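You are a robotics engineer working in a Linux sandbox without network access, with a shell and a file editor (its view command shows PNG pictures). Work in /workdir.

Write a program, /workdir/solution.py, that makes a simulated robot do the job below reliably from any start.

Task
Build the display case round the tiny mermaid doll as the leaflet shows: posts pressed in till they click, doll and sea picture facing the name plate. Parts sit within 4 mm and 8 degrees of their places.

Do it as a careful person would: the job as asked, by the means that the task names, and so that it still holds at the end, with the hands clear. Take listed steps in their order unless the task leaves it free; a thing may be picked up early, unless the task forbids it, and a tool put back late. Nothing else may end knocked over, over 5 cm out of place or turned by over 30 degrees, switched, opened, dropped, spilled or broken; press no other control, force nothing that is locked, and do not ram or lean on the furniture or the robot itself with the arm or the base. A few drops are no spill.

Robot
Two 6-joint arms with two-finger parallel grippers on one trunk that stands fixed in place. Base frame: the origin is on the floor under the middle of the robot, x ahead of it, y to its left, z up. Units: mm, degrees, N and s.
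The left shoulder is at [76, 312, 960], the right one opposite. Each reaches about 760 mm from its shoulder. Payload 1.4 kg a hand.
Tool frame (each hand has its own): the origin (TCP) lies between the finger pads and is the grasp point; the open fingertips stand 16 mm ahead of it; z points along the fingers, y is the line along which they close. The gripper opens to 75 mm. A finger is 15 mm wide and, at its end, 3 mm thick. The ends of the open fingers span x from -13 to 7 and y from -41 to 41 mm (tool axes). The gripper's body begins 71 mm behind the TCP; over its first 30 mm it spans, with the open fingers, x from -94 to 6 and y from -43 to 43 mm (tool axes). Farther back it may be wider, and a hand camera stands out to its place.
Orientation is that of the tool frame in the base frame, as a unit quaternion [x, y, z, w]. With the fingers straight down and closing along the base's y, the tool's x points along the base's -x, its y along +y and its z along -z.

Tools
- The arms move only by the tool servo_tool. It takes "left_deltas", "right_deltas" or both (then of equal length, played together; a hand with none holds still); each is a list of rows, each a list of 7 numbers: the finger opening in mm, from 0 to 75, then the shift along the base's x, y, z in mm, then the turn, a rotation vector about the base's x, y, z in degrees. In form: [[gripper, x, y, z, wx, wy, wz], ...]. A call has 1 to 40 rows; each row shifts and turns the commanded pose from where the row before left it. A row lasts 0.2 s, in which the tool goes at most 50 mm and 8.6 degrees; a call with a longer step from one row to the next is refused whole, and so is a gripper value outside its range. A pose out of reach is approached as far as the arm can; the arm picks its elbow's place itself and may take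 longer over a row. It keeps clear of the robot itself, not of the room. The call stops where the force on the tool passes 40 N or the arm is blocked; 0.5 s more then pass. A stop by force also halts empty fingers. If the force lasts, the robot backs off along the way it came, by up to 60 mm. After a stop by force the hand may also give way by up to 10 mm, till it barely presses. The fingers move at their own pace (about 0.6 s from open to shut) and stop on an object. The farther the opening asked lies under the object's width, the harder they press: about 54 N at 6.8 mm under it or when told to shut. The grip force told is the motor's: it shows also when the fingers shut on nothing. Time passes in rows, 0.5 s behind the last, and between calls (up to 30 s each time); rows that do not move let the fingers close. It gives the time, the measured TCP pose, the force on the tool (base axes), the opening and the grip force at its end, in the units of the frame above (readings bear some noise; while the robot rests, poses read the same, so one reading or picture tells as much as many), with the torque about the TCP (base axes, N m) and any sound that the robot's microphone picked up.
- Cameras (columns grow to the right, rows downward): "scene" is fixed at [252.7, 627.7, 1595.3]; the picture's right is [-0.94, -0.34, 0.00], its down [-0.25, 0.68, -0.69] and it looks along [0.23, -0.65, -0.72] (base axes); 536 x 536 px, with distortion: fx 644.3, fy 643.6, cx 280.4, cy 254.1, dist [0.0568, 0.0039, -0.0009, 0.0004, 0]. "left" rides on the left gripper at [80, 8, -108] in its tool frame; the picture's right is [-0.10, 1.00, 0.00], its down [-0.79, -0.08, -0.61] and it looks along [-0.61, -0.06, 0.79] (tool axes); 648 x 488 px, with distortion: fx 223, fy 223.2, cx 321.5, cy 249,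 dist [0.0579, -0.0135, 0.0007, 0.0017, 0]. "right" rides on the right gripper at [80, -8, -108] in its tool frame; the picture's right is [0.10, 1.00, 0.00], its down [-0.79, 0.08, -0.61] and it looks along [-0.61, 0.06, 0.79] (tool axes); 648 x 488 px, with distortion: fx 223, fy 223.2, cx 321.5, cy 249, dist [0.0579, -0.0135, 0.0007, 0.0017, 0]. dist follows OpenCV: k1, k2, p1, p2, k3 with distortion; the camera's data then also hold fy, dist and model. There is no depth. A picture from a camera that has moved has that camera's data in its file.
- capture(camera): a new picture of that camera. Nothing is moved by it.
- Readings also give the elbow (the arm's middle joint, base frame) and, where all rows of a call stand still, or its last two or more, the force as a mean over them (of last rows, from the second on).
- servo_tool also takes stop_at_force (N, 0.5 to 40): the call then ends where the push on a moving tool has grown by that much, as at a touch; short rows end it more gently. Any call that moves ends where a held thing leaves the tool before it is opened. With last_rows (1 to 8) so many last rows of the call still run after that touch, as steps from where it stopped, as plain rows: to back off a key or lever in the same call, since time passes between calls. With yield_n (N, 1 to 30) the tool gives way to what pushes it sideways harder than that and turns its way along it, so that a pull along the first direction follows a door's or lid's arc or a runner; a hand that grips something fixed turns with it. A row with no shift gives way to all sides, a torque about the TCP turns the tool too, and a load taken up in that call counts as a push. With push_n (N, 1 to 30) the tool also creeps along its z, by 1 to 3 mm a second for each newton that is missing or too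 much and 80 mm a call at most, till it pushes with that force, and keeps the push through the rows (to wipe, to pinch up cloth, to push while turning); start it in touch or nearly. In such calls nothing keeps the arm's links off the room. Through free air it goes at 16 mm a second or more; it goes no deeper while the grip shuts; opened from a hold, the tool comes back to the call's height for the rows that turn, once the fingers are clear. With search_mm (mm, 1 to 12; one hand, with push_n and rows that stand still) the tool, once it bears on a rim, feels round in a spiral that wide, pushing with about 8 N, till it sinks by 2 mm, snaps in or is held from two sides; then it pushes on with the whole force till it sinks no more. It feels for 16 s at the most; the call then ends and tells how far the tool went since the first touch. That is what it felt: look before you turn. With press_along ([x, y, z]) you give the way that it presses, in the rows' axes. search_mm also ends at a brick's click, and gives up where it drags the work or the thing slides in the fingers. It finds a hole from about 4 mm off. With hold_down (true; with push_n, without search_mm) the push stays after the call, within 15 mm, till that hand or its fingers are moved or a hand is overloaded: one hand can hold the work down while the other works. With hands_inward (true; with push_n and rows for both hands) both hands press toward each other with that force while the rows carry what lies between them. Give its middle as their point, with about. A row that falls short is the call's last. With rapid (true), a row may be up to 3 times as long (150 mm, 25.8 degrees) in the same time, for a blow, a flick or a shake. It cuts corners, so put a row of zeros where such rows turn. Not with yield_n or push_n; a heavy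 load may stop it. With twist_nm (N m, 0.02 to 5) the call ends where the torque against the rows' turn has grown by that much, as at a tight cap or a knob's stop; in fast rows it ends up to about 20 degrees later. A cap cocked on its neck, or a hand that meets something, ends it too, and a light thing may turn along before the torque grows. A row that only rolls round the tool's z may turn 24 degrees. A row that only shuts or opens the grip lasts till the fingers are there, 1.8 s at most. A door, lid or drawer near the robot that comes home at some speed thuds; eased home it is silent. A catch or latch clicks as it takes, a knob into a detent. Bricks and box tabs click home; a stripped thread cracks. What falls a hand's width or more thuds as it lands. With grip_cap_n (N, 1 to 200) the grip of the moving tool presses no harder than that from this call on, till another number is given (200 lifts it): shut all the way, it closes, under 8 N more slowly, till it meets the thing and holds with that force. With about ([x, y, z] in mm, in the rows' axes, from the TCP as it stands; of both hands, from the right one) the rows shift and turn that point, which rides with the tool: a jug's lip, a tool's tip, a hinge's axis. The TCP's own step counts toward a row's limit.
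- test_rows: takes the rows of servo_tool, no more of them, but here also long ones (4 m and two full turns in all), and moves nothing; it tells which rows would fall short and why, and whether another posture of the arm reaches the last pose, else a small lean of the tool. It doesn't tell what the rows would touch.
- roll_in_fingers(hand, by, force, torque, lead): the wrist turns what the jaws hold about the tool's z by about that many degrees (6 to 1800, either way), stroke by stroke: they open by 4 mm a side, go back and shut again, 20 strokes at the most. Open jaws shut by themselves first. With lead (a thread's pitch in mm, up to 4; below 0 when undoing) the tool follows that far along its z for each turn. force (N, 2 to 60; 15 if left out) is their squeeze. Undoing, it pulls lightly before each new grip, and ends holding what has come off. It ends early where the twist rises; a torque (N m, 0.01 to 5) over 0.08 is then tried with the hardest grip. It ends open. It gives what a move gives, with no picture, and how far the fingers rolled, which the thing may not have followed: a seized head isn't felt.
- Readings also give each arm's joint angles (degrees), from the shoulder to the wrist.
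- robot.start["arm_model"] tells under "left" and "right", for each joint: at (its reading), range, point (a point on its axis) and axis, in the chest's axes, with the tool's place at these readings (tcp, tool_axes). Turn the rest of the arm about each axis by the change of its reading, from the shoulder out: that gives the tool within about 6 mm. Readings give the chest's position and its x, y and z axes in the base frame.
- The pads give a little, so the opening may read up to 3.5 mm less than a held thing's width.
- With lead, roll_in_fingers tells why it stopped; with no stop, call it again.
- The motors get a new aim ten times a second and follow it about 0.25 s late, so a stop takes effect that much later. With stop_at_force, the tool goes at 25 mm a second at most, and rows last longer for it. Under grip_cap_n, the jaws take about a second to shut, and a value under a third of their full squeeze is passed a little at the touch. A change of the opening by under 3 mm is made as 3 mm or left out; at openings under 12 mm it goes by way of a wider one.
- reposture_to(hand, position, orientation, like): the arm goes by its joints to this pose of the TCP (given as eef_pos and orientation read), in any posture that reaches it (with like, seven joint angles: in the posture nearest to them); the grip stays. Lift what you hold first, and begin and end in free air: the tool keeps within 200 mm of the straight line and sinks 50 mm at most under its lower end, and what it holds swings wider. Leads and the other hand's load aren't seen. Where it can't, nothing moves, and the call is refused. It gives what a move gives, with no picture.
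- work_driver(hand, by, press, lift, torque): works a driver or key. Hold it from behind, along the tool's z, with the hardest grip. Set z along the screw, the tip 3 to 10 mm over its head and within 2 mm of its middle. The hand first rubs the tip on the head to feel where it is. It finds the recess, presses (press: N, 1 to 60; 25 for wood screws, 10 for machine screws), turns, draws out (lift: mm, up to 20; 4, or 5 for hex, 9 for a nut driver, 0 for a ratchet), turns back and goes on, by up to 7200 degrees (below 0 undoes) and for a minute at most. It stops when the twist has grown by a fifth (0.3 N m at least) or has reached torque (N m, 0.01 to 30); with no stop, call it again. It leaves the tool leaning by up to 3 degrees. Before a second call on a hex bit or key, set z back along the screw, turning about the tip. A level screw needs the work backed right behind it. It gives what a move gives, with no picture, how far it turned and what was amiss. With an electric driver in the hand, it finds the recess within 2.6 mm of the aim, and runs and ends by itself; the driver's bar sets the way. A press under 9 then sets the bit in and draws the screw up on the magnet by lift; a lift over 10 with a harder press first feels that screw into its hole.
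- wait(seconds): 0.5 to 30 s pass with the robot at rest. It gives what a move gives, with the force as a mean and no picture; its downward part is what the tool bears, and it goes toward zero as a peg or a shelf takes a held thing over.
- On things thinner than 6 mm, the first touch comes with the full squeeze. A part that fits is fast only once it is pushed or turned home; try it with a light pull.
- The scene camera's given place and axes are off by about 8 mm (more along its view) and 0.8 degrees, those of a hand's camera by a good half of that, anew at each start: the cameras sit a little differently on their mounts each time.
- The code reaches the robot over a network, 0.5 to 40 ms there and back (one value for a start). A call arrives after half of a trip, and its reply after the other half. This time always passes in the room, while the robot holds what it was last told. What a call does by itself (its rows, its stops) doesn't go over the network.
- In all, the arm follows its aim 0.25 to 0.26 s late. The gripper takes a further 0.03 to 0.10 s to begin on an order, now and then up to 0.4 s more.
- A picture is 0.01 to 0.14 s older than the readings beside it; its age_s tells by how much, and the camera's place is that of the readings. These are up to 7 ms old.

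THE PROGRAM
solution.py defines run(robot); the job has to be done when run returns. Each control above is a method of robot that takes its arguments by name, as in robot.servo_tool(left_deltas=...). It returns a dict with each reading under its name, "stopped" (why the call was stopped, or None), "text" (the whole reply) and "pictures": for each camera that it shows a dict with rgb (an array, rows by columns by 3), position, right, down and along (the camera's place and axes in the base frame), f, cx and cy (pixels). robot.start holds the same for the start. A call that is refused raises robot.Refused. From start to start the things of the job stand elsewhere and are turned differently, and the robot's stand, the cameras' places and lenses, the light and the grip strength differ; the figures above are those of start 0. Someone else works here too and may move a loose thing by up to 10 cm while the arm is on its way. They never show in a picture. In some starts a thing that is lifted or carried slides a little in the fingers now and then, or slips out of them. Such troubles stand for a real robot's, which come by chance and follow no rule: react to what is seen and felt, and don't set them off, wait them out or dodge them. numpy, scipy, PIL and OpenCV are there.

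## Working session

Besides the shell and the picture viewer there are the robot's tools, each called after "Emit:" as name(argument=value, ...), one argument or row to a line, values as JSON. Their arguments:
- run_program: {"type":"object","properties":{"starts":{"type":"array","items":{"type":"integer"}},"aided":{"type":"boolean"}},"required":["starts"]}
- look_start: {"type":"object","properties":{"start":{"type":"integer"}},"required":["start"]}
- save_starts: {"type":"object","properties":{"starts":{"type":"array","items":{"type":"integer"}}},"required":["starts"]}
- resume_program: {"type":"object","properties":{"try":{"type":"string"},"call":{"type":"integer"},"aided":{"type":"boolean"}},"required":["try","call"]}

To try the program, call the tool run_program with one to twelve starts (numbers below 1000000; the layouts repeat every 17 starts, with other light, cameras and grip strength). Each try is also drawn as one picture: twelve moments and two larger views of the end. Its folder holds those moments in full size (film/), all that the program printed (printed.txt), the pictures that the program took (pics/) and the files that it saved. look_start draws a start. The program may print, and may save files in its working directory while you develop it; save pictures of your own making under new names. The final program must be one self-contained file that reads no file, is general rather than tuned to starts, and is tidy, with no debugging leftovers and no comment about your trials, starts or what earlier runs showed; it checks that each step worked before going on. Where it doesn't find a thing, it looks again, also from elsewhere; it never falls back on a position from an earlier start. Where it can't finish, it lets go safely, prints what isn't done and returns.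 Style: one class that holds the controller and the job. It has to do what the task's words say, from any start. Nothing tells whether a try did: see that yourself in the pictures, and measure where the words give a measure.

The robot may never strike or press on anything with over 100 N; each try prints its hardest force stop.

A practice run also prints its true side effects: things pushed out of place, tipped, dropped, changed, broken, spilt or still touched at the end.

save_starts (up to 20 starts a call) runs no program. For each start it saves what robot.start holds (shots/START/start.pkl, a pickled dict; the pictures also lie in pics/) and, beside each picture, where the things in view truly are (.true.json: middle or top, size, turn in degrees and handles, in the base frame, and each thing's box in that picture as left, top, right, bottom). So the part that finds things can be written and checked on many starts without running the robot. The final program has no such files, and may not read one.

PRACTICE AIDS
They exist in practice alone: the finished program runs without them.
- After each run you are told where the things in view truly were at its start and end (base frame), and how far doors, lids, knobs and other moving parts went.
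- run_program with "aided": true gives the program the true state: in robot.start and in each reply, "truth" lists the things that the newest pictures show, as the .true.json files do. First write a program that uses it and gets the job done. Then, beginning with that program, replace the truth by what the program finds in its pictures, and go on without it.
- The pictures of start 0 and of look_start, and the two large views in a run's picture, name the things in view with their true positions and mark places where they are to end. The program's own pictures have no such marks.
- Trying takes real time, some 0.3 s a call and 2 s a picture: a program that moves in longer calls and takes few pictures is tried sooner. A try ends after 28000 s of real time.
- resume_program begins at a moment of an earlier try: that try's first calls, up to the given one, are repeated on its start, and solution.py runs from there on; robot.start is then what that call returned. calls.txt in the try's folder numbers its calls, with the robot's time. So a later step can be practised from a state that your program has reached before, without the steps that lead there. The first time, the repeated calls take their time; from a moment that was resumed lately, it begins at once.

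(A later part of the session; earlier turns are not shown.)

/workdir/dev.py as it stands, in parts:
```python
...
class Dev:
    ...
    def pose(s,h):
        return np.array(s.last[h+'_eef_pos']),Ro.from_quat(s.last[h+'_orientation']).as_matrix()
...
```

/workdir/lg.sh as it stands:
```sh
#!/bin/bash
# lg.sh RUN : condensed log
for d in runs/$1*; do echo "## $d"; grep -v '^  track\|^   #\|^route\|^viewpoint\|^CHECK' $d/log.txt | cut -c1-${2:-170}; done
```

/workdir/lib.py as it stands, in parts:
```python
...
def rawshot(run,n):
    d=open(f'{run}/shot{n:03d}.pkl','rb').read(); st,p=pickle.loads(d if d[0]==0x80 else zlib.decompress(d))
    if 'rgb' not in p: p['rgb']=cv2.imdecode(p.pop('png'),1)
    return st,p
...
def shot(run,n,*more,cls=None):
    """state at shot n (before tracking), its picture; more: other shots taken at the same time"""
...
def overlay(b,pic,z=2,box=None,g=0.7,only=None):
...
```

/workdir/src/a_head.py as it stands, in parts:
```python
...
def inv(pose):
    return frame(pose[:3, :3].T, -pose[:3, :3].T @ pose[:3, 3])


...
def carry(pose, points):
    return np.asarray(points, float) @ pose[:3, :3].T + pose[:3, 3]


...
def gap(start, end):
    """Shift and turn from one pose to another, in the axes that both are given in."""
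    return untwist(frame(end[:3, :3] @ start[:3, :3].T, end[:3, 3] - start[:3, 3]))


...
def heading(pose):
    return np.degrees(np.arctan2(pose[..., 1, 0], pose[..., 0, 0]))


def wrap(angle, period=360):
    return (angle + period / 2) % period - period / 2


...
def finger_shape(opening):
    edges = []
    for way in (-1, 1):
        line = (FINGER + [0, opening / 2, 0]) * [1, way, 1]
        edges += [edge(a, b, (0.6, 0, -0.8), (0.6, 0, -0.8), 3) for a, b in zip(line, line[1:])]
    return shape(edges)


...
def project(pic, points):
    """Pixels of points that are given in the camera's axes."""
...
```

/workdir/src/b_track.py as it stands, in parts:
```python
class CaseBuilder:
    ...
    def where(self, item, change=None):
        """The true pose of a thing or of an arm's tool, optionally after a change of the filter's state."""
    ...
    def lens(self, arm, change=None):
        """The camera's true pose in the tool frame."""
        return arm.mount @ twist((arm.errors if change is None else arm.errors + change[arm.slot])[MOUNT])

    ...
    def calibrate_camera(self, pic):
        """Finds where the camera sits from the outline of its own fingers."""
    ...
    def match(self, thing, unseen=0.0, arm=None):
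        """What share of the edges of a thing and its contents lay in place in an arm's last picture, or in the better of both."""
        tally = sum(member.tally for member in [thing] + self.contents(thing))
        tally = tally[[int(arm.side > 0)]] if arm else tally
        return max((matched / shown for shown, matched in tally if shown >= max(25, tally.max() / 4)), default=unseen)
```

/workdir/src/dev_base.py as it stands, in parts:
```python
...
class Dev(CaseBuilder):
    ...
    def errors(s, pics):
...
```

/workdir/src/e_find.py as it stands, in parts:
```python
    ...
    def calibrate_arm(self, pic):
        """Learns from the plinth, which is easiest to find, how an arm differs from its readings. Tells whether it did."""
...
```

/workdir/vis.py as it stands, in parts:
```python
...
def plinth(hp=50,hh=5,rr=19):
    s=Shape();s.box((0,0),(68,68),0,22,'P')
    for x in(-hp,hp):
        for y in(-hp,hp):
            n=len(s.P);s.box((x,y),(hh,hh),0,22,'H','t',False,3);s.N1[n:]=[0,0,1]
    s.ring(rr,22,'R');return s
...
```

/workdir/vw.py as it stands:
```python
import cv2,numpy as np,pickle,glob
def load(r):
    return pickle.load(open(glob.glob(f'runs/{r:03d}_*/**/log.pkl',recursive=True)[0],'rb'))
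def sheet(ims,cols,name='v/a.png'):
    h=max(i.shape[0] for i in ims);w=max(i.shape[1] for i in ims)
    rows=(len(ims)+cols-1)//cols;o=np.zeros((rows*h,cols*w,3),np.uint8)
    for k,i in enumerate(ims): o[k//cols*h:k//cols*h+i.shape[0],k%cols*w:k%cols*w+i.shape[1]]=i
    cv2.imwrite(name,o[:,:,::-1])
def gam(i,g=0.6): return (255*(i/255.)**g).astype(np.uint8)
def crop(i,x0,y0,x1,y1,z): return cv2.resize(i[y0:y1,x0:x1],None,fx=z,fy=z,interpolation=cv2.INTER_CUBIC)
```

```bash
cd /workdir && cat lib.py t20.py; ls runs | tail -15; ./lg.sh 023_start33 | head -60
```

```text
import zlib,glob,pickle,os,sys,json,time
exec(''.join(open(f).read() for f in sorted(glob.glob('/workdir/src/[a-y]_*.py'))))
np.set_printoptions(precision=2, suppress=True, linewidth=200)
from vw import sheet,crop,gam
def rundir(r):
    return r if isinstance(r,str) and os.path.isdir(r) else sorted(glob.glob(f'/workdir/runs/{r}*' if isinstance(r,str) else f'/workdir/runs/{r:03d}_*'))[0]
def layout(s):
    T={}
    for c in ['scene','left','right']:
        for t in json.load(open(f'/workdir/shots/{s}/pics/000_{c}.true.json'))['things']:
            if t['name']!='doll': T.setdefault(t['name'],[]).append(t)
    return T
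def offline(s,cls=None):
    st=pickle.load(open(f'/workdir/shots/{s}/start.pkl','rb')); b=(cls or CaseBuilder)(Record(start=st)); T=layout(s)
    P=lambda t: shift(*t['centre'][:2],TABLE)@spin(z=t['yaw']); g=lambda n:P(T[n][0]); k=b.kit
    for n,p in dict(plinth=g('case plinth'),lid=g('case lid'),doll=g('tiny mermaid doll'),block=g('post block') if 'post block' in T else g('case plinth')@shift(134,50),rack=g('sea backdrop')@shift(0,-67.5)).items():
        b.stand(k[n],p,.3)
    for t in k.values(): t.front_known=True
    for a in b.arms:
        a.calibrated=True; pic=picture(st['pictures'][a.name]); pic.arm=a; b.mask_hand(pic); a.view=pic
    return b
def gripinfo(g):
    z=g[:3,2]; az=np.degrees(np.arctan2(-g[0,1],g[1,1]))
    return f"az{az:.0f} ln{np.degrees(np.arctan2(z[0]*np.cos(np.radians(az))+z[1]*np.sin(np.radians(az)),-z[2])):.0f} x{g[0,3]:.0f} z{g[2,3]:.0f}"
def rawshot(run,n):
    d=open(f'{run}/shot{n:03d}.pkl','rb').read(); st,p=pickle.loads(d if d[0]==0x80 else zlib.decompress(d))
    if 'rgb' not in p: p['rgb']=cv2.imdecode(p.pop('png'),1)
    return st,p
def revive(p):
    pic=Record(**p); pic.soft=cv2.GaussianBlur(16*np.sqrt(pic.rgb.astype(np.float32)+4),(0,0),.5); pic.maps={}; pic.claimed=0*pic.masked
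    return pic
def shot(run,n,*more,cls=None):
    """state at shot n (before tracking), its picture; more: other shots taken at the same time"""
    run=rundir(run); st,p=rawshot(run,n); b=(cls or CaseBuilder).__new__(cls or CaseBuilder); b.__dict__.update(st)
    for a in b.arms: a.trail=getattr(a,'trail',np.zeros(6))
    for t in b.kit.values(): t.shape=SHAPES[t.kind]; t.tally=getattr(t,'tally',np.zeros((2,2)))
    pics=[revive(p)]
    for m in more:
        q=revive(rawshot(run,m)[1]); q.arm=b.arms[q.arm.side>0]; pics.append(q)
    return (b,*pics)
def overlay(b,pic,z=2,box=None,g=0.7,only=None):
    im=cv2.resize(gam(pic.rgb,g),None,fx=z,fy=z,interpolation=cv2.INTER_CUBIC)
    for tg in b.targets(pic,b.known()):
        if only is not None and tg.thing.name not in only: continue
        P=tg.pose_of(None); px=project(pic,carry(P,tg.edges[:,:3])); _,pl,st=edge_peaks(pic,P,tg.edges,1,tg.tinted)
        for p,ok in zip(px,((np.abs(pl)<.8)*trust(st)).max(1)>.25):
            cv2.circle(im,tuple(((p+.5)*z).astype(int)),1,(0,255,0) if ok else (255,0,0),-1)
    if box: im=im[box[1]*z:box[3]*z,box[0]*z:box[2]*z]
    return im
def devclass():
    src=open('/workdir/src/dev_base.py').read().replace("JLOG = open('joints.txt', 'w')","JLOG = open('/dev/null','w')").replace("LOG = open('log.txt', 'w')","LOG = sys.stdout"); exec(src,globals()); return Dev
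def ck(run,name,cls=None):
    b=(cls or CaseBuilder).__new__(cls or CaseBuilder); b.__dict__.update(pickle.load(open(f'{rundir(run)}/ck_{name}.pkl','rb')))
    for t in b.kit.values(): t.shape=SHAPES[t.kind]
    for a in b.arms: a.trail=getattr(a,'trail',np.zeros(6))
    return b
from lib import *
run=sys.argv[1]; ims=[]
for n in map(int,sys.argv[2:]):
    b,p=shot(run,n+1)  # state after tracking shot n
    _,p=shot(run,n); b0,_=shot(run,n)
    p.arm=b.arms[p.arm.side>0]
    for a,a0 in zip(b.arms,b0.arms): a.joints,a.loads,a.trail=a0.joints,a0.loads,a0.trail
    print(n,p.arm.name,p.arm.errors[:16].round(1))
    ims.append(overlay(b,p,1))
sheet(ims,2)
022_start22
022_start25
022_start38
023_start24
023_start26
023_start27
023_start28
023_start29
023_start30
023_start31
023_start32
023_start33
023_start34
023_start36
023_start37
## runs/023_start33
search((pic3),plinth) -> ([410.1 229.4 730. ]y30,0.78) cpu0 
search((pic4),plinth,[449.  248.5 730. ]y-59,90) -> ([414.5 272.5 730. ]y-56,0.75) cpu1 
search((pic6),plinth,[448.6 248.3 730. ]y-60,90) -> ([414.5 249.  730. ]y-56,0.89) cpu1 
search((pic8),plinth,[448.6 248.3 730. ]y-60,90) -> ([399.7 294.2 730. ]y-56,0.64) cpu1 
search((pic3,pic5,pic7,pic9),doll) -> ([475.4  96.9 730. ]y-14,0.77) cpu6 
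close_look(doll) -> right cpu0 
search((pic10),doll,[475.4  96.9 730. ]y-14,35) -> ([468.5 103.5 730. ]y-27,0.79) cpu1 
try_out(doll,[468.5 103.5 730. ]y-27,(pic10)) -> True cpu0 
search((pic3,pic5,pic7,pic9,pic10),lid) -> ([662.2 257.3 730. ]y31,0.80) cpu2 
close_look(lid) -> None cpu0 
search((pic3,pic5,pic7,pic9,pic10),rack) -> ([414.1 370.4 730. ]y-48,0.72) cpu4 
close_look(rack) -> right cpu0 
search((pic3,pic5,pic7,pic9,pic10,pic11),rack,[414.1 370.4 730. ]y-48,35) -> ([416.8 420.9 730. ]y-47,0.77) cpu56 
try_out(rack,[416.8 420.9 730. ]y-47,(pic11)) -> True cpu0 
search((pic3,pic5,pic7,pic9,pic10,pic11),block) -> ([562.  155.2 730. ]y-59,0.81) cpu4 
close_look(block) -> right cpu0 
search((pic3,pic5,pic7,pic9,pic10,pic11,pic12),block,[562.  155.2 730. ]y-59,35) -> ([560.9 160.3 730. ]y123,0.80) cpu5 
try_out(block,[560.9 160.3 730. ]y123,(pic12)) -> True cpu0 
search((pic13),plinth,[445.9 244.5 730. ]y-57,90) -> ([440.  243.7 730. ]y-81,0.38) cpu0 
search((pic3,pic5,pic7,pic9),lid) -> ([660.9 268.1 730. ]y32,0.69) cpu1 
close_look(lid) -> right cpu0 
search((pic3,pic5,pic7,pic9,pic14),lid,[660.9 268.1 730. ]y32,35) -> ([667.3 273.9 730. ]y35,0.71) cpu2 
try_out(lid,[667.3 273.9 730. ]y35,(pic14)) -> True cpu0 
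===== left back post 78.8
choose((post 0,post 1,post 2,post 3),plinth,[-50.  50.  11.]y0) -> [post 3 left az180 ln30 x0 z108 rooms [32. 47.] clear 15 worth -3.2] cpu0 
all_in_place(post 3) -> True cpu1 
pick() -> False cpu1 astray [ 28.  162.5  -4.5  -0.1  -0.1 -90.2]
bring() -> False cpu1 astray [ 28.  162.5  -4.5  -0.1  -0.1 -90.2]
choose((post 0,post 1,post 2,post 3),plinth,[-50.  50.  11.]y0) -> [post 3 left az180 ln30 x0 z108 rooms [32. 47.] clear 15 worth -3.2] cpu0 
all_in_place(post 3) -> True cpu1 
pick() -> False cpu1 astray [ 28.  162.5  -4.5  -0.   -0.1 -90.3]
bring() -> False cpu1 astray [ 28.  162.5  -4.5  -0.   -0.1 -90.3]
choose((post 0,post 1,post 2,post 3),plinth,[-50.  50.  11.]y0) -> [post 3 left az180 ln30 x0 z108 rooms [32. 47.] clear 15 worth -3.2] cpu0 
all_in_place(post 3) -> True cpu0 
pick() -> False cpu1 astray [ 27.9 162.6  -4.5  -0.   -0.1 -90.6]
bring() -> False cpu1 astray [ 27.9 162.6  -4.5  -0.   -0.1 -90.6]
choose((post 0,post 1,post 2,post 3),plinth,[-50.  50.  11.]y0) -> [post 3 left az180 ln30 x0 z108 rooms [32. 47.] clear 15 worth -3.2] cpu0 
all_in_place(post 3) -> True cpu1 
pick() -> False cpu1 astray [ 27.9 162.6  -4.5  -0.   -0.1 -90.7]
bring() -> False cpu1 astray [ 27.9 162.6  -4.5  -0.   -0.1 -90.7]
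choose((post 0,post 1,post 2,post 3),plinth,[-50.  50.  11.]y0) -> [post 3 left az180 ln30 x0 z108 rooms [32. 47.] clear 15 worth -3.2] cpu0 
all_in_place(post 3) -> True cpu0 
pick() -> False cpu0 astray [ 27.8 162.6  -4.5  -0.   -0.1 -90.9]
bring() -> False cpu1 astray [ 27.8 162.6  -4.5  -0.   -0.1 -90.9]
choose((post 0,post 1,post 2,post 3),plinth,[-50.  50.  11.]y0) -> [post 3 left az180 ln30 x0 z108 rooms [32. 47.] clear 15 worth -3.2] cpu0 
all_in_place(post 3) -> True cpu0 
pick() -> False cpu0 astray [ 27.8 162.7  -4.5  -0.   -0.1 -91. ]
bring() -> False cpu1 astray [ 27.8 162.7  -4.5  -0.   -0.1 -91. ]
choose((post 0,post 1,post 2,post 3),plinth,[-50.  50.  11.]y0) -> [post 3 left az180 ln30 x0 z108 rooms [32. 47.] clear 15 worth -3.2] cpu0 
all_in_place(post 3) -> True cpu1 
pick() -> False cpu1 astray [ 27.7 162.7  -4.5  -0.   -0.1 -91.1]
bring() -> False cpu1 astray [ 27.7 162.7  -4.5  -0.   -0.1 -91.1]
choose((post 0,post 1,post 2,post 3),plinth,[-50.  50.  11.]y0) -> [post 3 left az180 ln30 x0 z108 rooms [32. 47.] clear 15 worth -3.2] cpu0 
all_in_place(post 3) -> True cpu1 
pick() -> False cpu1 astray [ 27.4 162.9  -4.5  -0.   -0.1 -90.9]
bring() -> False cpu1 astray [ 27.4 162.9  -4.5  -0.   -0.1 -90.9]
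END 122.5 0
VERDICT FAIL left back post[161.4  28.5  -4. ]y0t0 right back post[ 61.7 -27.3  -4. ]y0t0 sea backdrop[-175.6   82.5  -17.5]y10t0 doll[131.  -54.4 -16.5]y33t0 left front 
```

```bash
cd /workdir && head -120 runs/023_start33/log.txt | grep -v '^   #' | cut -c1-220
```

```text
route(right,[26.22  0.67 89.7  72.3  94.95 15.47]) -> <(8, 6)> cpu0 
search((pic3),plinth) -> ([410.1 229.4 730. ]y30,0.78) cpu0 
  track r3 plinth:99 
route(left,[-17.83  -1.66  91.7   76.56  77.87 -41.4 ]) -> <(3, 6)> cpu0 
search((pic4),plinth,[449.  248.5 730. ]y-59,90) -> ([414.5 272.5 730. ]y-56,0.75) cpu1 
  track l4 plinth:64 
route(right,[ 52.31  38.9   36.63  89.98 100.8   35.93]) -> <(11, 6)> cpu0 
  track r5 plinth:92 
route(left,[22.58 -1.2  91.59 72.02 93.86 11.98]) -> <(15, 6)> cpu0 
search((pic6),plinth,[448.6 248.3 730. ]y-60,90) -> ([414.5 249.  730. ]y-56,0.89) cpu1 
  track l6 plinth:75 
route(right,[ -8.87  -6.55  92.47  75.53  77.95 -31.9 ]) -> <(20, 6)> cpu0 
  track r7  
route(left,[-45.97  10.1   74.26  86.3   69.99 -64.32]) -> <(15, 6)> cpu0 
search((pic8),plinth,[448.6 248.3 730. ]y-60,90) -> ([399.7 294.2 730. ]y-56,0.64) cpu1 
  track l8 plinth:60 
route(right,[ 28.98  17.29  68.29  67.63 104.02  25.63]) -> <(10, 6)> cpu0 
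  track r9 plinth:99 LOOSE:plinth[0 4 0 0 0 1] 
search((pic3,pic5,pic7,pic9),doll) -> ([475.4  96.9 730. ]y-14,0.77) cpu6 
viewpoint(right,<(8, 3)>,<dict>,((<(1, 130, 3)>,<(130,)>))) -> (0.00,[360.7  75.  913.8]y-165) cpu0 
route(right,[ 56.41  28.86  87.49  34.17 113.46  35.15]) -> <(8, 6)> cpu0 
close_look(doll) -> right cpu0 
  track r10 plinth:89 
search((pic10),doll,[475.4  96.9 730. ]y-14,35) -> ([468.5 103.5 730. ]y-27,0.79) cpu1 
  track r10 doll:91 
try_out(doll,[468.5 103.5 730. ]y-27,(pic10)) -> True cpu0 
search((pic3,pic5,pic7,pic9,pic10),lid) -> ([662.2 257.3 730. ]y31,0.80) cpu2 
viewpoint(right,<(8, 3)>,<dict>,((<(1, 130, 3)>,<(130,)>))) -> (0,None) cpu0 
close_look(lid) -> None cpu0 
search((pic3,pic5,pic7,pic9,pic10),rack) -> ([414.1 370.4 730. ]y-48,0.72) cpu4 
viewpoint(right,<(8, 3)>,<dict>,((<(1, 130, 3)>,<(130,)>))) -> (0.00,[301.  190.9 962.6]y-160) cpu0 
route(right,[ 69.    50.78  38.98  63.93 117.01  42.58]) -> <(9, 6)> cpu0 
close_look(rack) -> right cpu0 
  track r11 plinth:91 doll:81 
search((pic3,pic5,pic7,pic9,pic10,pic11),rack,[414.1 370.4 730. ]y-48,35) -> ([416.8 420.9 730. ]y-47,0.77) cpu56 
  track r11 rack:93 pane0:61 pane1:59 pane2:70 backdrop:94 
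try_out(rack,[416.8 420.9 730. ]y-47,(pic11)) -> True cpu0 
search((pic3,pic5,pic7,pic9,pic10,pic11),block) -> ([562.  155.2 730. ]y-59,0.81) cpu4 
viewpoint(right,<(8, 3)>,<dict>,((<(1, 130, 3)>,<(130,)>))) -> (0.00,[385.8  63.4 961.6]y-150) cpu0 
route(right,[ 50.83  25.35  83.61  35.88 102.36  16.9 ]) -> <(9, 6)> cpu0 
close_look(block) -> right cpu0 
  track r12 plinth:94 doll:86 rack:90 pane0:68 pane1:56 pane2:62 backdrop:96 
search((pic3,pic5,pic7,pic9,pic10,pic11,pic12),block,[562.  155.2 730. ]y-59,35) -> ([560.9 160.3 730. ]y123,0.80) cpu5 
  track r12 block:73 post0:73 post1:76 post3:95 
try_out(block,[560.9 160.3 730. ]y123,(pic12)) -> True cpu0 
route(left,[ 3.52  5.55 82.72 61.78 91.76  3.05]) -> <(11, 6)> cpu0 
search((pic13),plinth,[445.9 244.5 730. ]y-57,90) -> ([440.  243.7 730. ]y-81,0.38) cpu0 
search((pic3,pic5,pic7,pic9),lid) -> ([660.9 268.1 730. ]y32,0.69) cpu1 
viewpoint(right,<(8, 3)>,<dict>,((<(1, 130, 3)>,<(130,)>))) -> (0.00,[584.3  37.9 904.7]y-145) cpu0 
route(right,[32.42 51.77 58.35 22.9  88.12 -1.76]) -> <(7, 6)> cpu0 
close_look(lid) -> right cpu0 
  track r14 plinth:90 doll:31 rack:98 block:70 post0:92 post1:85 post2:100 post3:88 backdrop:64 
search((pic3,pic5,pic7,pic9,pic14),lid,[660.9 268.1 730. ]y32,35) -> ([667.3 273.9 730. ]y35,0.71) cpu2 
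  track r14 lid:78 
try_out(lid,[667.3 273.9 730. ]y35,(pic14)) -> True cpu0 
CHECKPOINT left_back_post call 27
===== left back post 78.8
choose((post 0,post 1,post 2,post 3),plinth,[-50.  50.  11.]y0) -> [post 3 left az180 ln30 x0 z108 rooms [32. 47.] clear 15 worth -3.2] cpu0 
viewpoint(right,<(4, 3)>,<dict>,((<(7, 141, 3)>,<(141,)>)),[-0.55  0.84  0.  ],post 3) -> (0.00,[390.5  82.8 889.7]y-105) cpu0 
route(right,[ 42.92  27.11 105.99  -0.43  65.26 -21.1 ]) -> <(9, 6)> cpu0 
route(left,[ 12.73  35.83  75.48  46.09  69.74 -39.81]) -> <(8, 6)> cpu0 
  track l15 plinth:23 doll:16 lid:49 block:30 post0:42 post2:38 post3:35 
  track r16 plinth:96 doll:85 lid:84 rack:93 block:83 post0:50 post1:79 post2:83 post3:100 pane0:78 pane1:59 pane2:59 backdrop:100 
all_in_place(post 3) -> True cpu1 
pick() -> False cpu1 astray [ 28.  162.5  -4.5  -0.1  -0.1 -90.2]
bring() -> False cpu1 astray [ 28.  162.5  -4.5  -0.1  -0.1 -90.2]
choose((post 0,post 1,post 2,post 3),plinth,[-50.  50.  11.]y0) -> [post 3 left az180 ln30 x0 z108 rooms [32. 47.] clear 15 worth -3.2] cpu0 
viewpoint(right,<(4, 3)>,<dict>,((<(7, 141, 3)>,<(141,)>)),[-0.55  0.84  0.  ],post 3) -> (0.00,[391.6  81.9 888. ]y-106) cpu0 
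route(left,[ 12.66  36.1   75.02  46.5   69.58 -40.28]) -> [[ 12.66  36.1   75.02  46.5   69.58 -40.28]] cpu0 
  track l17 plinth:30 doll:12 lid:52 block:26 post0:27 post2:34 post3:32 
  track r18 plinth:95 doll:82 lid:71 rack:93 block:77 post0:49 post1:69 post2:83 post3:86 pane0:63 pane1:57 pane2:55 backdrop:99 
all_in_place(post 3) -> True cpu1 
pick() -> False cpu1 astray [ 28.  162.5  -4.5  -0.   -0.1 -90.3]
bring() -> False cpu1 astray [ 28.  162.5  -4.5  -0.   -0.1 -90.3]
choose((post 0,post 1,post 2,post 3),plinth,[-50.  50.  11.]y0) -> [post 3 left az180 ln30 x0 z108 rooms [32. 47.] clear 15 worth -3.2] cpu0 
viewpoint(right,<(4, 3)>,<dict>,((<(7, 141, 3)>,<(141,)>)),[-0.55  0.84  0.  ],post 3) -> (0.00,[391.5  82.  888. ]y-106) cpu0 
route(left,[ 12.62  36.16  74.92  46.62  69.51 -40.46]) -> [[ 12.62  36.16  74.92  46.62  69.51 -40.46]] cpu0 
  track l19 doll:16 lid:50 block:26 post0:33 post2:37 post3:30 
  track r20 plinth:96 doll:84 lid:82 rack:93 block:79 post0:44 post1:76 post2:85 post3:97 pane0:78 pane1:54 pane2:50 backdrop:99 
all_in_place(post 3) -> True cpu0 
pick() -> False cpu1 astray [ 27.9 162.6  -4.5  -0.   -0.1 -90.6]
bring() -> False cpu1 astray [ 27.9 162.6  -4.5  -0.   -0.1 -90.6]
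choose((post 0,post 1,post 2,post 3),plinth,[-50.  50.  11.]y0) -> [post 3 left az180 ln30 x0 z108 rooms [32. 47.] clear 15 worth -3.2] cpu0 
viewpoint(right,<(4, 3)>,<dict>,((<(7, 141, 3)>,<(141,)>)),[-0.55  0.84 -0.  ],post 3) -> (0.00,[391.2  82.2 888.1]y-106) cpu0 
route(left,[ 12.6   36.25  74.76  46.8   69.38 -40.77]) -> [[ 12.6   36.25  74.76  46.8   69.38 -40.77]] cpu0 
  track l21 doll:18 lid:54 block:28 post0:28 post2:35 post3:36 
  track r22 plinth:90 doll:81 lid:80 rack:91 block:81 post0:51 post1:73 post2:78 post3:100 pane0:70 pane1:55 pane2:49 backdrop:98 
all_in_place(post 3) -> True cpu1 
pick() -> False cpu1 astray [ 27.9 162.6  -4.5  -0.   -0.1 -90.7]
bring() -> False cpu1 astray [ 27.9 162.6  -4.5  -0.   -0.1 -90.7]
choose((post 0,post 1,post 2,post 3),plinth,[-50.  50.  11.]y0) -> [post 3 left az180 ln30 x0 z108 rooms [32. 47.] clear 15 worth -3.2] cpu0 
viewpoint(right,<(4, 3)>,<dict>,((<(7, 141, 3)>,<(141,)>)),[-0.55  0.84 -0.  ],post 3) -> (0.00,[391.1  82.2 888.1]y-106) cpu0 
route(left,[ 12.59  36.3   74.68  46.89  69.31 -40.94]) -> [[ 12.59  36.3   74.68  46.89  69.31 -40.94]] cpu0 
  track l23 doll:23 lid:54 block:29 post0:26 post2:37 post3:36 
  track r24 plinth:96 doll:83 lid:85 rack:91 block:79 post0:44 post1:76 post2:84 post3:98 pane0:69 pane1:54 pane2:56 backdrop:99 
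all_in_place(post 3) -> True cpu0 
pick() -> False cpu0 astray [ 27.8 162.6  -4.5  -0.   -0.1 -90.9]
bring() -> False cpu1 astray [ 27.8 162.6  -4.5  -0.   -0.1 -90.9]
choose((post 0,post 1,post 2,post 3),plinth,[-50.  50.  11.]y0) -> [post 3 left az180 ln30 x0 z108 rooms [32. 47.] clear 15 worth -3.2] cpu0 
viewpoint(right,<(4, 3)>,<dict>,((<(7, 141, 3)>,<(141,)>)),[-0.55  0.84 -0.  ],post 3) -> (0.00,[390.9  82.2 888.2]y-106) cpu0 
route(left,[ 12.56  36.36  74.57  47.    69.23 -41.15]) -> [[ 12.56  36.36  74.57  47.    69.23 -41.15]] cpu0 
```

```bash
cd /workdir && cat > t24.py <<'E'
from lib import *
run=sys.argv[1]; ims=[]
for n in map(int,sys.argv[2:]):
    b,p=shot(run,n)
    print(n,p.arm.name,p.arm.errors[:16].round(1), p.arm.calibrated)
    if n<=2:
        b.calibrate_camera(p); print(p.arm.errors[:16].round(1))
        im=cv2.resize(gam(p.rgb,.7),None,fx=1,fy=1)
        e=finger_shape(p.arm.width).edges
        for q in project(p,carry(inv(b.lens(p.arm)),e[:,:3])): cv2.circle(im,tuple((q+.5).astype(int)),1,(0,255,0),-1)
        ims.append(im); continue
    keep=b.return_to
    b.return_to=lambda x:None
    print(b.calibrate_arm(p), b.match(b.plinth), b.plinth.tally, p.arm.errors[:16].round(1))
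    ims.append(overlay(b,p,1))
sheet(ims,2)
E
python3 t24.py 023_start33 1 2 4 6 8 3
```

```text
1 left [0.  0.  0.  0.  0.  0.  0.  0.  0.  0.  0.  0.  0.  0.3 0.8 0. ] False
[ 0.   0.   0.   0.   0.   0.  -1.1  4.6  1.  -0.2  0.1  0.2  0.   0.3  0.8  0. ]
2 right [0.  0.  0.  0.  0.  0.  0.  0.  0.  0.  0.  0.  0.  0.3 0.8 0. ] False
[ 0.   0.   0.   0.   0.   0.   5.   0.6 10.5  0.2  0.1 -0.3  0.   0.3  0.8  0. ]
4 left [ 0.   0.   0.   0.   0.   0.  -1.1  4.6  1.  -0.2  0.1  0.2  0.   0.3  0.8  0. ] False
True 0.9865771812080537 [[267.   169.73]
 [298.   294.  ]] [ 2.8  2.8 -1.3 -3.8 -1.9  0.4 -1.2  4.5  1.2 -0.2  0.1  0.2  0.   0.3  0.8 -4. ]
6 left [ 0.   0.   0.   0.   0.   0.  -1.1  4.6  1.  -0.2  0.1  0.2  0.   0.3  0.8  0. ] False
True 0.9181860360942903 [[267.   199.  ]
 [305.   280.05]] [-0.1  3.  -1.5 -3.3  1.  -3.3 -0.5  4.5  1.2 -0.2 -0.2  0.3  0.   0.3  0.8 -2.3]
8 left [ 0.   0.   0.   0.   0.   0.  -1.1  4.6  1.  -0.2  0.1  0.2  0.   0.3  0.8  0. ] False
False 0.5966967344284058 [[267.   159.32]
 [  0.     0.  ]] [ 4.7  1.9 -0.4 -3.2 -4.4  2.2 -1.7  4.4  1.2 -0.3  0.3  0.1  0.1  0.3  0.8 -6.2]
3 right [ 0.   0.   0.   0.   0.   0.   5.   0.6 10.5  0.2  0.1 -0.3  0.   0.3  0.8  0. ] False
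True 0.9865771812080537 [[  0.   0.]
 [298. 294.]] [ 0.3 -1.3 -1.1 -1.5  1.9 -0.8  5.1  0.4 10.5  0.1  0.1 -0.3  0.   0.3  0.8 -1.4]
```

View /workdir/v/a.png

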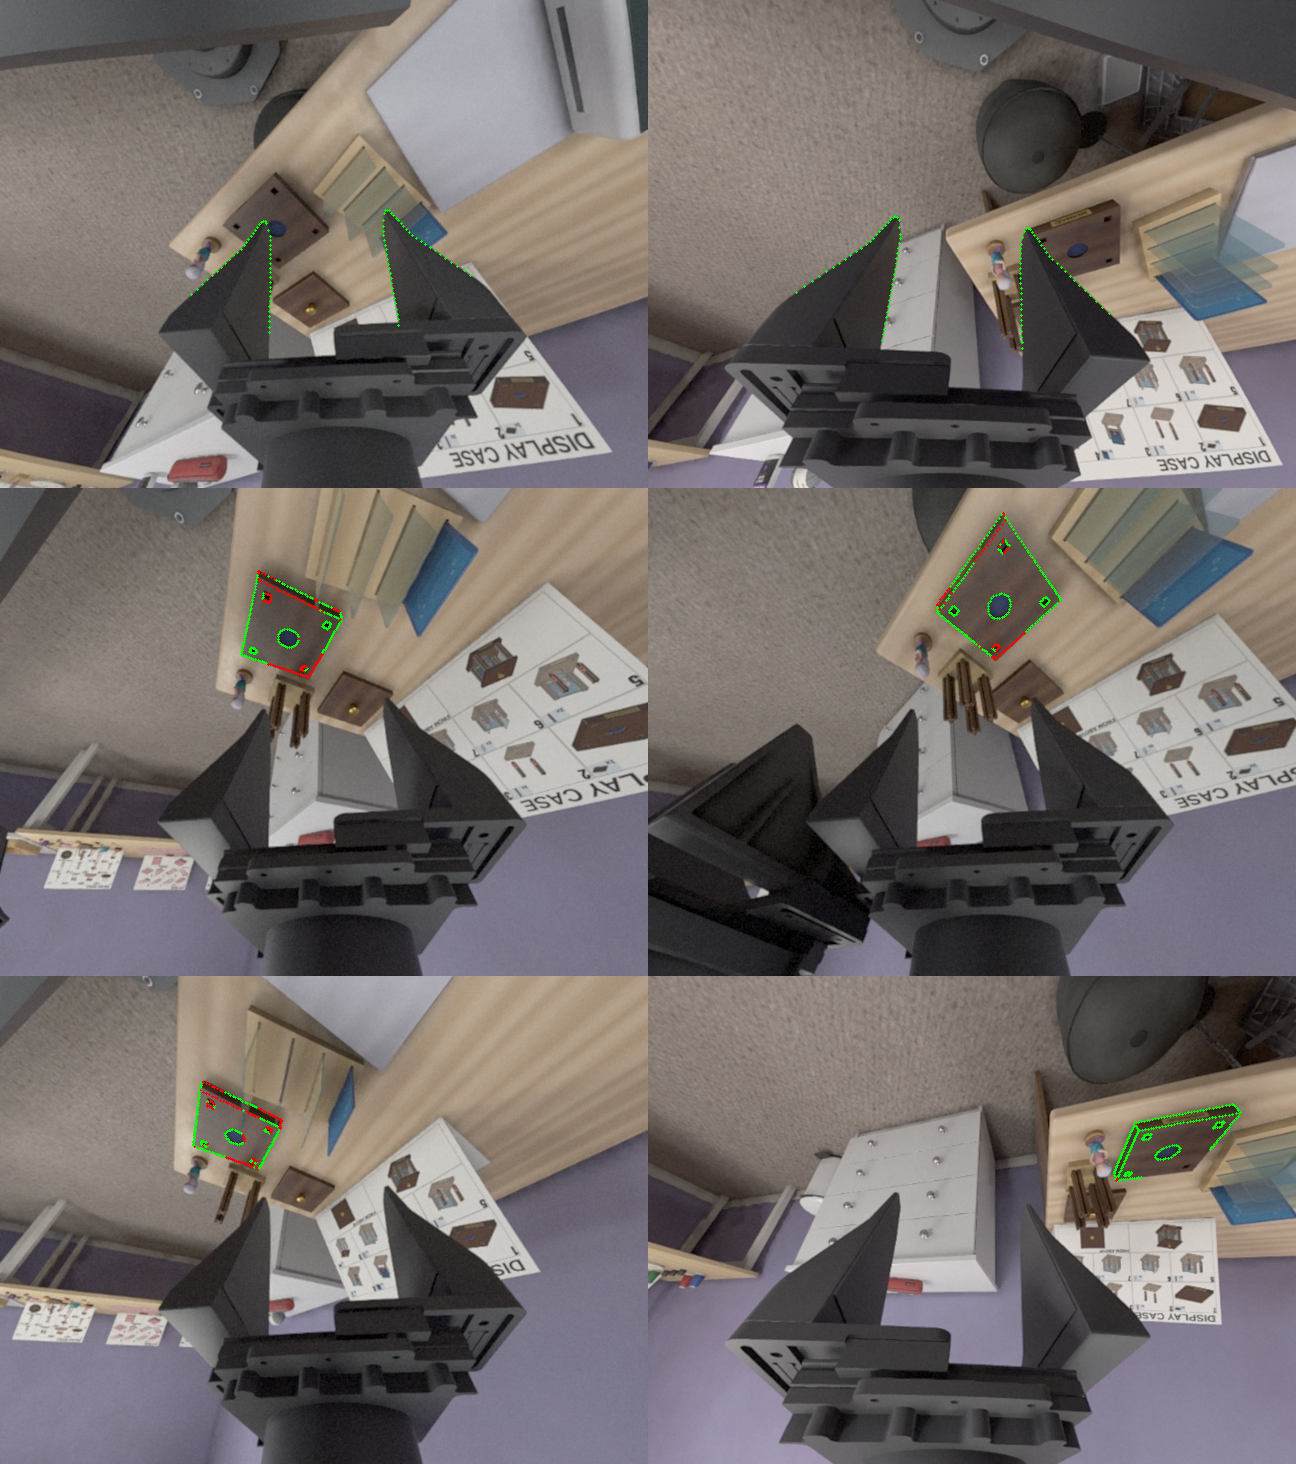

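```bash
cd /workdir && cat t22.py; ls -d runs/*start* | wc -l; python3 - <<'E'
from lib import *
b,p=shot('023_start33',3)
print([t for t in p.truth if 'plinth' in t['name']])
E
```

```text
from lib import *
Dev=devclass()
# calibration attempts from the saved survey pictures
for run in sorted(glob.glob('runs/0[12][789012]_start*')):
    if not os.path.exists(run+'/shot008.pkl'): continue
    try: b,pic=shot(run,3)
    except Exception as e: continue
    out=run[5:]
    for n in range(3,9):
        o,pic=shot(run,n)
        for a,oa in zip(b.arms,o.arms): a.joints,a.loads,a.width,a.trail=oa.joints,oa.loads,oa.width,oa.trail; a.calibrated=getattr(a,'calibrated',False)
        pic.arm=b.arms[pic.arm.side>0]; b.snap=lambda arm:pic
        for t in b.kit.values(): t.tally=getattr(t,'tally',np.zeros((2,2)))
        b.glance(pic.arm); i=int(pic.arm.side>0); t=b.plinth.tally[i]
        out+=f" {pic.arm.name[0]}{n}:{t[1]/max(t[0],1):.2f}/{t[0]:.0f}{'*' if pic.arm.calibrated else ' '}"
    print(out,flush=True)
57
[{'name': 'case plinth', 'centre': [399.0, 264.0, 741.0], 'size': [136.0, 136.0, 22.0], 'yaw': -54.0, 'tilt': 0, 'foot_top_z': [730.0, 752.0]}]
```

```bash
cd /workdir && cat > t25.py <<'E'
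from lib import *
for run in sorted(glob.glob('runs/02[0-3]_start*')):
    sh=sorted(glob.glob(run+'/shot*.pkl'))
    if len(sh)<20: continue
    out=[]
    for f in (sh[3],sh[14],sh[-1]):
        b,p=shot(run,int(f[-7:-4]))
        T=[t for k in range(1,8) for t in rawshot(run,k)[1]['truth'] or [] if 'plinth' in t['name']][0]
        out.append(np.r_[b.plinth.pose[:2,3]-T['centre'][:2],wrap(heading(b.plinth.pose)-T['yaw'],90)].round())
    print(run[5:],*out)
    for a in b.arms: print('    ',a.name[0],a.errors[:16].round(1), 'tcp',gap(a.told,b.where(a)).round())
E
python3 t25.py
```

```text
020_start18 [ 2. -1. -0.] [  5. -11.  -2.] [  8. -14.  -2.]
     l [ 2.4 -2.1 -0.2 -4.1  0.7 -0.1  1.4  0.1  1.9 -0.5  0.2 -0.2  0.1  0.5  1.5  0. ] tcp [  2. -17.  15.  -2.  -4.  -2.]
     r [-1.6  0.6 -0.2  1.9  1.9 -0.3  2.8 -0.2  7.8  0.   0.1  0.2  0.   0.3  0.4  2.1] tcp [  6. -20.  -5.  -3.   1.  -2.]
020_start19 [ 9.  1. -1.] [-2.  3.  0.] [-8.  6.  1.]
     l [-0.1 -0.2 -0.1  2.3  1.8 -0.7 -2.6 -2.7  3.1 -0.1 -0.2 -0.4  0.   0.4  0.8 -0.5] tcp [-10.   7.  -3.   2.   2.   0.]
     r [ 0.9  0.4  1.1 -0.6  0.2 -1.4 -1.   0.6  3.5 -0.3  0.  -0.1 -0.   0.4  0.7  4.7] tcp [-7.  0. -4. -2. -1.  2.]
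020_start20 [-5.  7.  2.] [-5.  6.  1.] [-2.  2. -0.]
     l [-0.  -0.2 -0.2  0.9  0.6 -0.9  5.8  4.2 -8.2 -0.1 -0.5  0.   0.   0.1 -0.2 -0.3] tcp [-3.  1. -1.  1.  0. -0.]
     r [-0.5 -0.2 -0.3  0.7 -1.   2.1  0.5  2.5 -0.4  0.1 -0.   0.3  0.   0.4  0.8  1. ] tcp [-3. -1. -2.  1.  2. -2.]
020_start21 [22. -5. -5.] [ 0. -2. -1.] [-2. -4. -1.]
     l [ 1.  -0.4  0.  -0.8  0.2 -2.8  2.8 -3.7 -5.6 -0.3  0.  -0.2  0.   0.2  0.5  3.1] tcp [ 3. -2.  3.  2. -2. -3.]
     r [-1.4  1.1 -0.7  2.2 -1.1 -5.   5.4  0.6  3.5  0.3  0.  -0.2 -0.   0.5  0.2  0.6] tcp [  4. -15. -11.  -4.   1.   3.]
021_start18 [ 0.  1. -0.] [  9. -11.  -3.] [  9. -15.  -2.]
     l [ 2.4 -1.7 -0.6 -4.   0.8 -0.2  1.3  0.5  1.9 -0.3  0.3 -0.3  0.1  0.6  1.  -1.4] tcp [ 16. -17.   6.  -1.  -5.  -3.]
     r [-1.9  0.8 -0.5  2.   1.9 -0.5  2.5 -0.2  7.6  0.   0.2  0.1  0.   0.5  0.5  3.4] tcp [  9. -19. -10.  -3.   1.  -3.]
021_start21 [21. -4. -5.] [ 0. -2. -1.] [-2. -6. -1.]
     l [ 1.2 -0.7  0.6 -1.7  0.5 -2.3  2.4 -3.5 -6.2 -0.4  0.2 -0.5  0.1  0.2 -0.4  3.3] tcp [ 3. -4.  2.  1. -3. -3.]
     r [-1.6  0.3 -0.3  1.9 -1.3 -5.2  5.1  0.5  3.4  0.2  0.2 -0.2  0.   0.3 -0.   1.5] tcp [  6. -17. -10.  -4.   1.   3.]
021_start22 [ 1.  6. -1.] [-15.   9.   1.] [-10.  -2.  -1.]
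     l [ 0.5 -3.5  2.7 -1.6 -1.8  1.1  3.7 -0.3  9.7  0.2 -0.1 -0.2  0.1  0.3  0.9  0.7] tcp [-11.  -1.  -0.  -3.  -0.  -1.]
     r [-1.   1.  -1.   4.4 -0.3 -0.6 -3.  -1.7  3.5 -0.1  0.2 -0.1 -0.   0.5  0.6  0.6] tcp [-10. -14.  -6.  -2.   4.  -0.]
021_start23 [ 1. -1.  1.] [5. 1. 0.] [4. 5. 1.]
     l [-0.6 -0.7 -0.4 -0.6  0.3  0.2  1.9 -0.1  1.8  0.1  0.6  0.2  0.1  0.3  0.7  0.8] tcp [ 3.  4.  2.  0. -0.  1.]
     r [  0.7  -0.6  -0.9  -2.    0.5   0.4   3.4  -1.7 -13.   -0.2  -0.4  -0.    0.1   0.6   0.5   0.7] tcp [-3.  8.  5.  1. -1.  1.]
022_start18 [ 1. -0. -0.] [ 6. -8. -2.] [ 11. -18.  -3.]
     l [ 2.7 -0.7 -1.8 -3.3  0.8  0.   1.4  0.3  1.6 -0.5  0.2 -0.3  0.1  0.3  0.3  1.2] tcp [14. -5. 11.  2. -5. -2.]
     r [-2.1  0.2 -0.5  2.1  2.  -0.3  2.9 -0.1  7.7  0.1  0.1  0.1  0.   0.4 -0.1  0.2] tcp [ 13. -24.  -7.  -3.   1.  -3.]
022_start22 [ 0.  6. -1.] [-7. -5. -1.] [ -4. -17.  -2.]
     l [ 1.2 -0.4 -0.6 -0.9 -2.1  1.2  3.7 -1.1  9.6 -0.2 -0.1 -0.2  0.1  0.4  0.7  0.7] tcp [  2. -12.   8.  -2.  -1.  -1.]
     r [-2.9 -0.5 -0.7  5.3 -0.3 -0.9 -3.8 -1.9  3.4 -0.2  0.6 -0.2  0.   0.3  0.7 -3.5] tcp [  1. -33.  -9.  -4.   4.  -2.]
022_start25 [12. -3. -2.] [-0.  1.  0.] [-4.  4.  1.]
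     l [-0.8 -0.2 -0.7  2.2  0.3 -1.3 -2.2  3.2 -4.5  0.4 -0.1 -0.3  0.   0.5  0.6 -0.5] tcp [-5.  1.  1.  0.  1. -0.]
     r [ 0.8 -0.4 -0.2 -1.   0.5 -1.8  1.3  5.1  3.5 -0.2  0.3 -0.1  0.1  0.4  0.4  2.5] tcp [-3.  5.  1. -1. -1.  2.]
022_start38 [20. -8. -5.] [ 3. -8. -1.] [-1. -9. -2.]
     l [ 1.3 -0.5  0.3 -1.4  0.4 -2.1 -4.9 -0.8 -3.9 -0.3  0.4  0.1  0.1  0.4  0.4  4.4] tcp [ 3. -4.  3.  1. -2. -3.]
     r [-1.6  0.4 -0.3  2.3 -0.7 -4.7  3.8  0.1  5.6 -1.1  0.4 -0.3  0.   0.5  1.3  2. ] tcp [  3. -18. -10.  -5.   1.   2.]
023_start28 [-9.  1.  2.] [10. -2. -1.] [11. -4. -1.]
     l [ 1.7 -0.3 -0.4 -3.4  3.   0.4  5.   3.5  1.  -0.1  0.1  0.2  0.   0.5  0.5  3.7] tcp [  5. -15.   6.   1.  -4.   0.]
     r [-0.3 -0.3 -0.5 -1.4  1.8  1.   1.4  0.1 -5.5 -0.  -0.6  0.3  0.1  0.4  0.   3.4] tcp [ 7. -2.  5.  0. -1. -2.]
023_start29 [10. -7. -3.] [-1. -1.  0.] [-1. -1. -0.]
     l [ 0.2 -0.4 -0.4  0.2  1.2  1.9  2.1  2.4 -0.8 -0.4  0.7 -0.2  0.1  0.5  0.5  1.7] tcp [-3. -0. -0.  1.  2.  1.]
     r [ 0.6 -0.5 -0.3 -0.5  1.8 -2.9  1.2 -4.2 -1.4 -0.1  0.1 -0.1  0.1  0.6 -0.1  1.4] tcp [-1. -1.  0. -3. -1.  2.]
023_start30 [ 11. -14.  -4.] [  8. -10.  -0.] [3. 5. 1.]
     l [-1.1 -0.3 -0.2  1.3  0.6  0.9  0.9 -3.8 -2.4  0.  -0.4  0.   0.1  0.2  0.2  1.9] tcp [-1. 12. -1.  1.  2.  2.]
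     r [ 1.8  0.5 -1.2 -1.1  1.9 -4.2  2.1 -0.3 -9.4 -0.3  0.3 -0.1  0.   0.3  1.1  1.4] tcp [ 3.  6.  5. -2. -3.  4.]
023_start31 [ 20. -11.  -3.] [ 8. -5. -0.] [10. -4. -1.]
     l [ 0.3 -0.4 -0.6 -2.9  0.1  0.1  4.4 -8.2 -4.1 -0.3 -0.  -0.2  0.1  0.5  0.7  3.1] tcp [10.  2.  6.  1. -3. -0.]
     r [-0.5 -0.2 -0.3 -2.3 -0.2 -4.   3.   1.9 -1.2 -0.2  0.1 -0.2  0.1  0.3  0.4  3.6] tcp [ 9. -1.  3. -1. -2.  3.]
023_start33 [ 50. -15.  -5.] [ 48. -19.  -3.] [ 48. -19.  -3.]
     l [-1.2 -0.1 -0.4 -0.2  0.6 -0.2 -1.1  4.6  1.  -0.2  0.   0.2  0.   0.3  0.9  0.3] tcp [ 5. 13. -1.  1. -0.  1.]
     r [-2.9  1.  -1.  -4.8  0.3 -5.8  3.8  1.2 10.   0.4  0.6 -0.5  0.   0.3  0.8  6.7] tcp [39. -7.  9.  1. -7.  0.]
023_start34 [ 5. -1. -1.] [ 1. -3. -1.] [ 2. -4. -1.]
     l [ 0.5 -0.4 -0.4 -0.8  0.3 -0.6  0.1 -3.8 -5.6 -0.2  0.3  0.1  0.1  0.5  1.1  1.3] tcp [ 0. -2.  4.  0. -1. -1.]
     r [-1.1 -0.2 -0.6  0.6 -1.  -1.3 -0.6  0.6 -3.4  0.1  0.2  0.1  0.1  0.4  0.6 -0.8] tcp [ 2. -6. -3. -1.  1.  1.]
023_start36 [13.  1. -1.] [ 0. -1. -0.] [-10.   8.  -1.]
     l [ 0.1  0.  -0.3  2.5  2.2 -0.6 -0.2  7.7 -2.5  0.2  0.5  0.2  0.   0.3  0.6 -1.9] tcp [-9.  6. -4.  2.  2.  0.]
     r [ 1.   0.3  0.4 -0.5  0.1 -1.6  1.1 -0.8 -6.8  0.3  0.  -0.5  0.   0.7  0.6  4.8] tcp [-7.  1. -3. -1. -1.  2.]
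023_start37 [-3.  6.  2.] [-4.  6.  1.] [-3.  2. -0.]
     l [ 0.1 -0.4 -0.5  0.9  0.9 -0.8 -2.5  4.2 12.4 -0.1  0.1  0.3  0.1  0.5  0.4 -0.2] tcp [-2.  3. -2.  1.  0. -0.]
     r [-0.5 -0.3 -0.3  0.8 -1.1  2.  -1.7  3.4  0.7 -0.5  0.2  0.1  0.1  0.3  0.6  1.1] tcp [-3. -2. -2.  1.  2. -2.]
```

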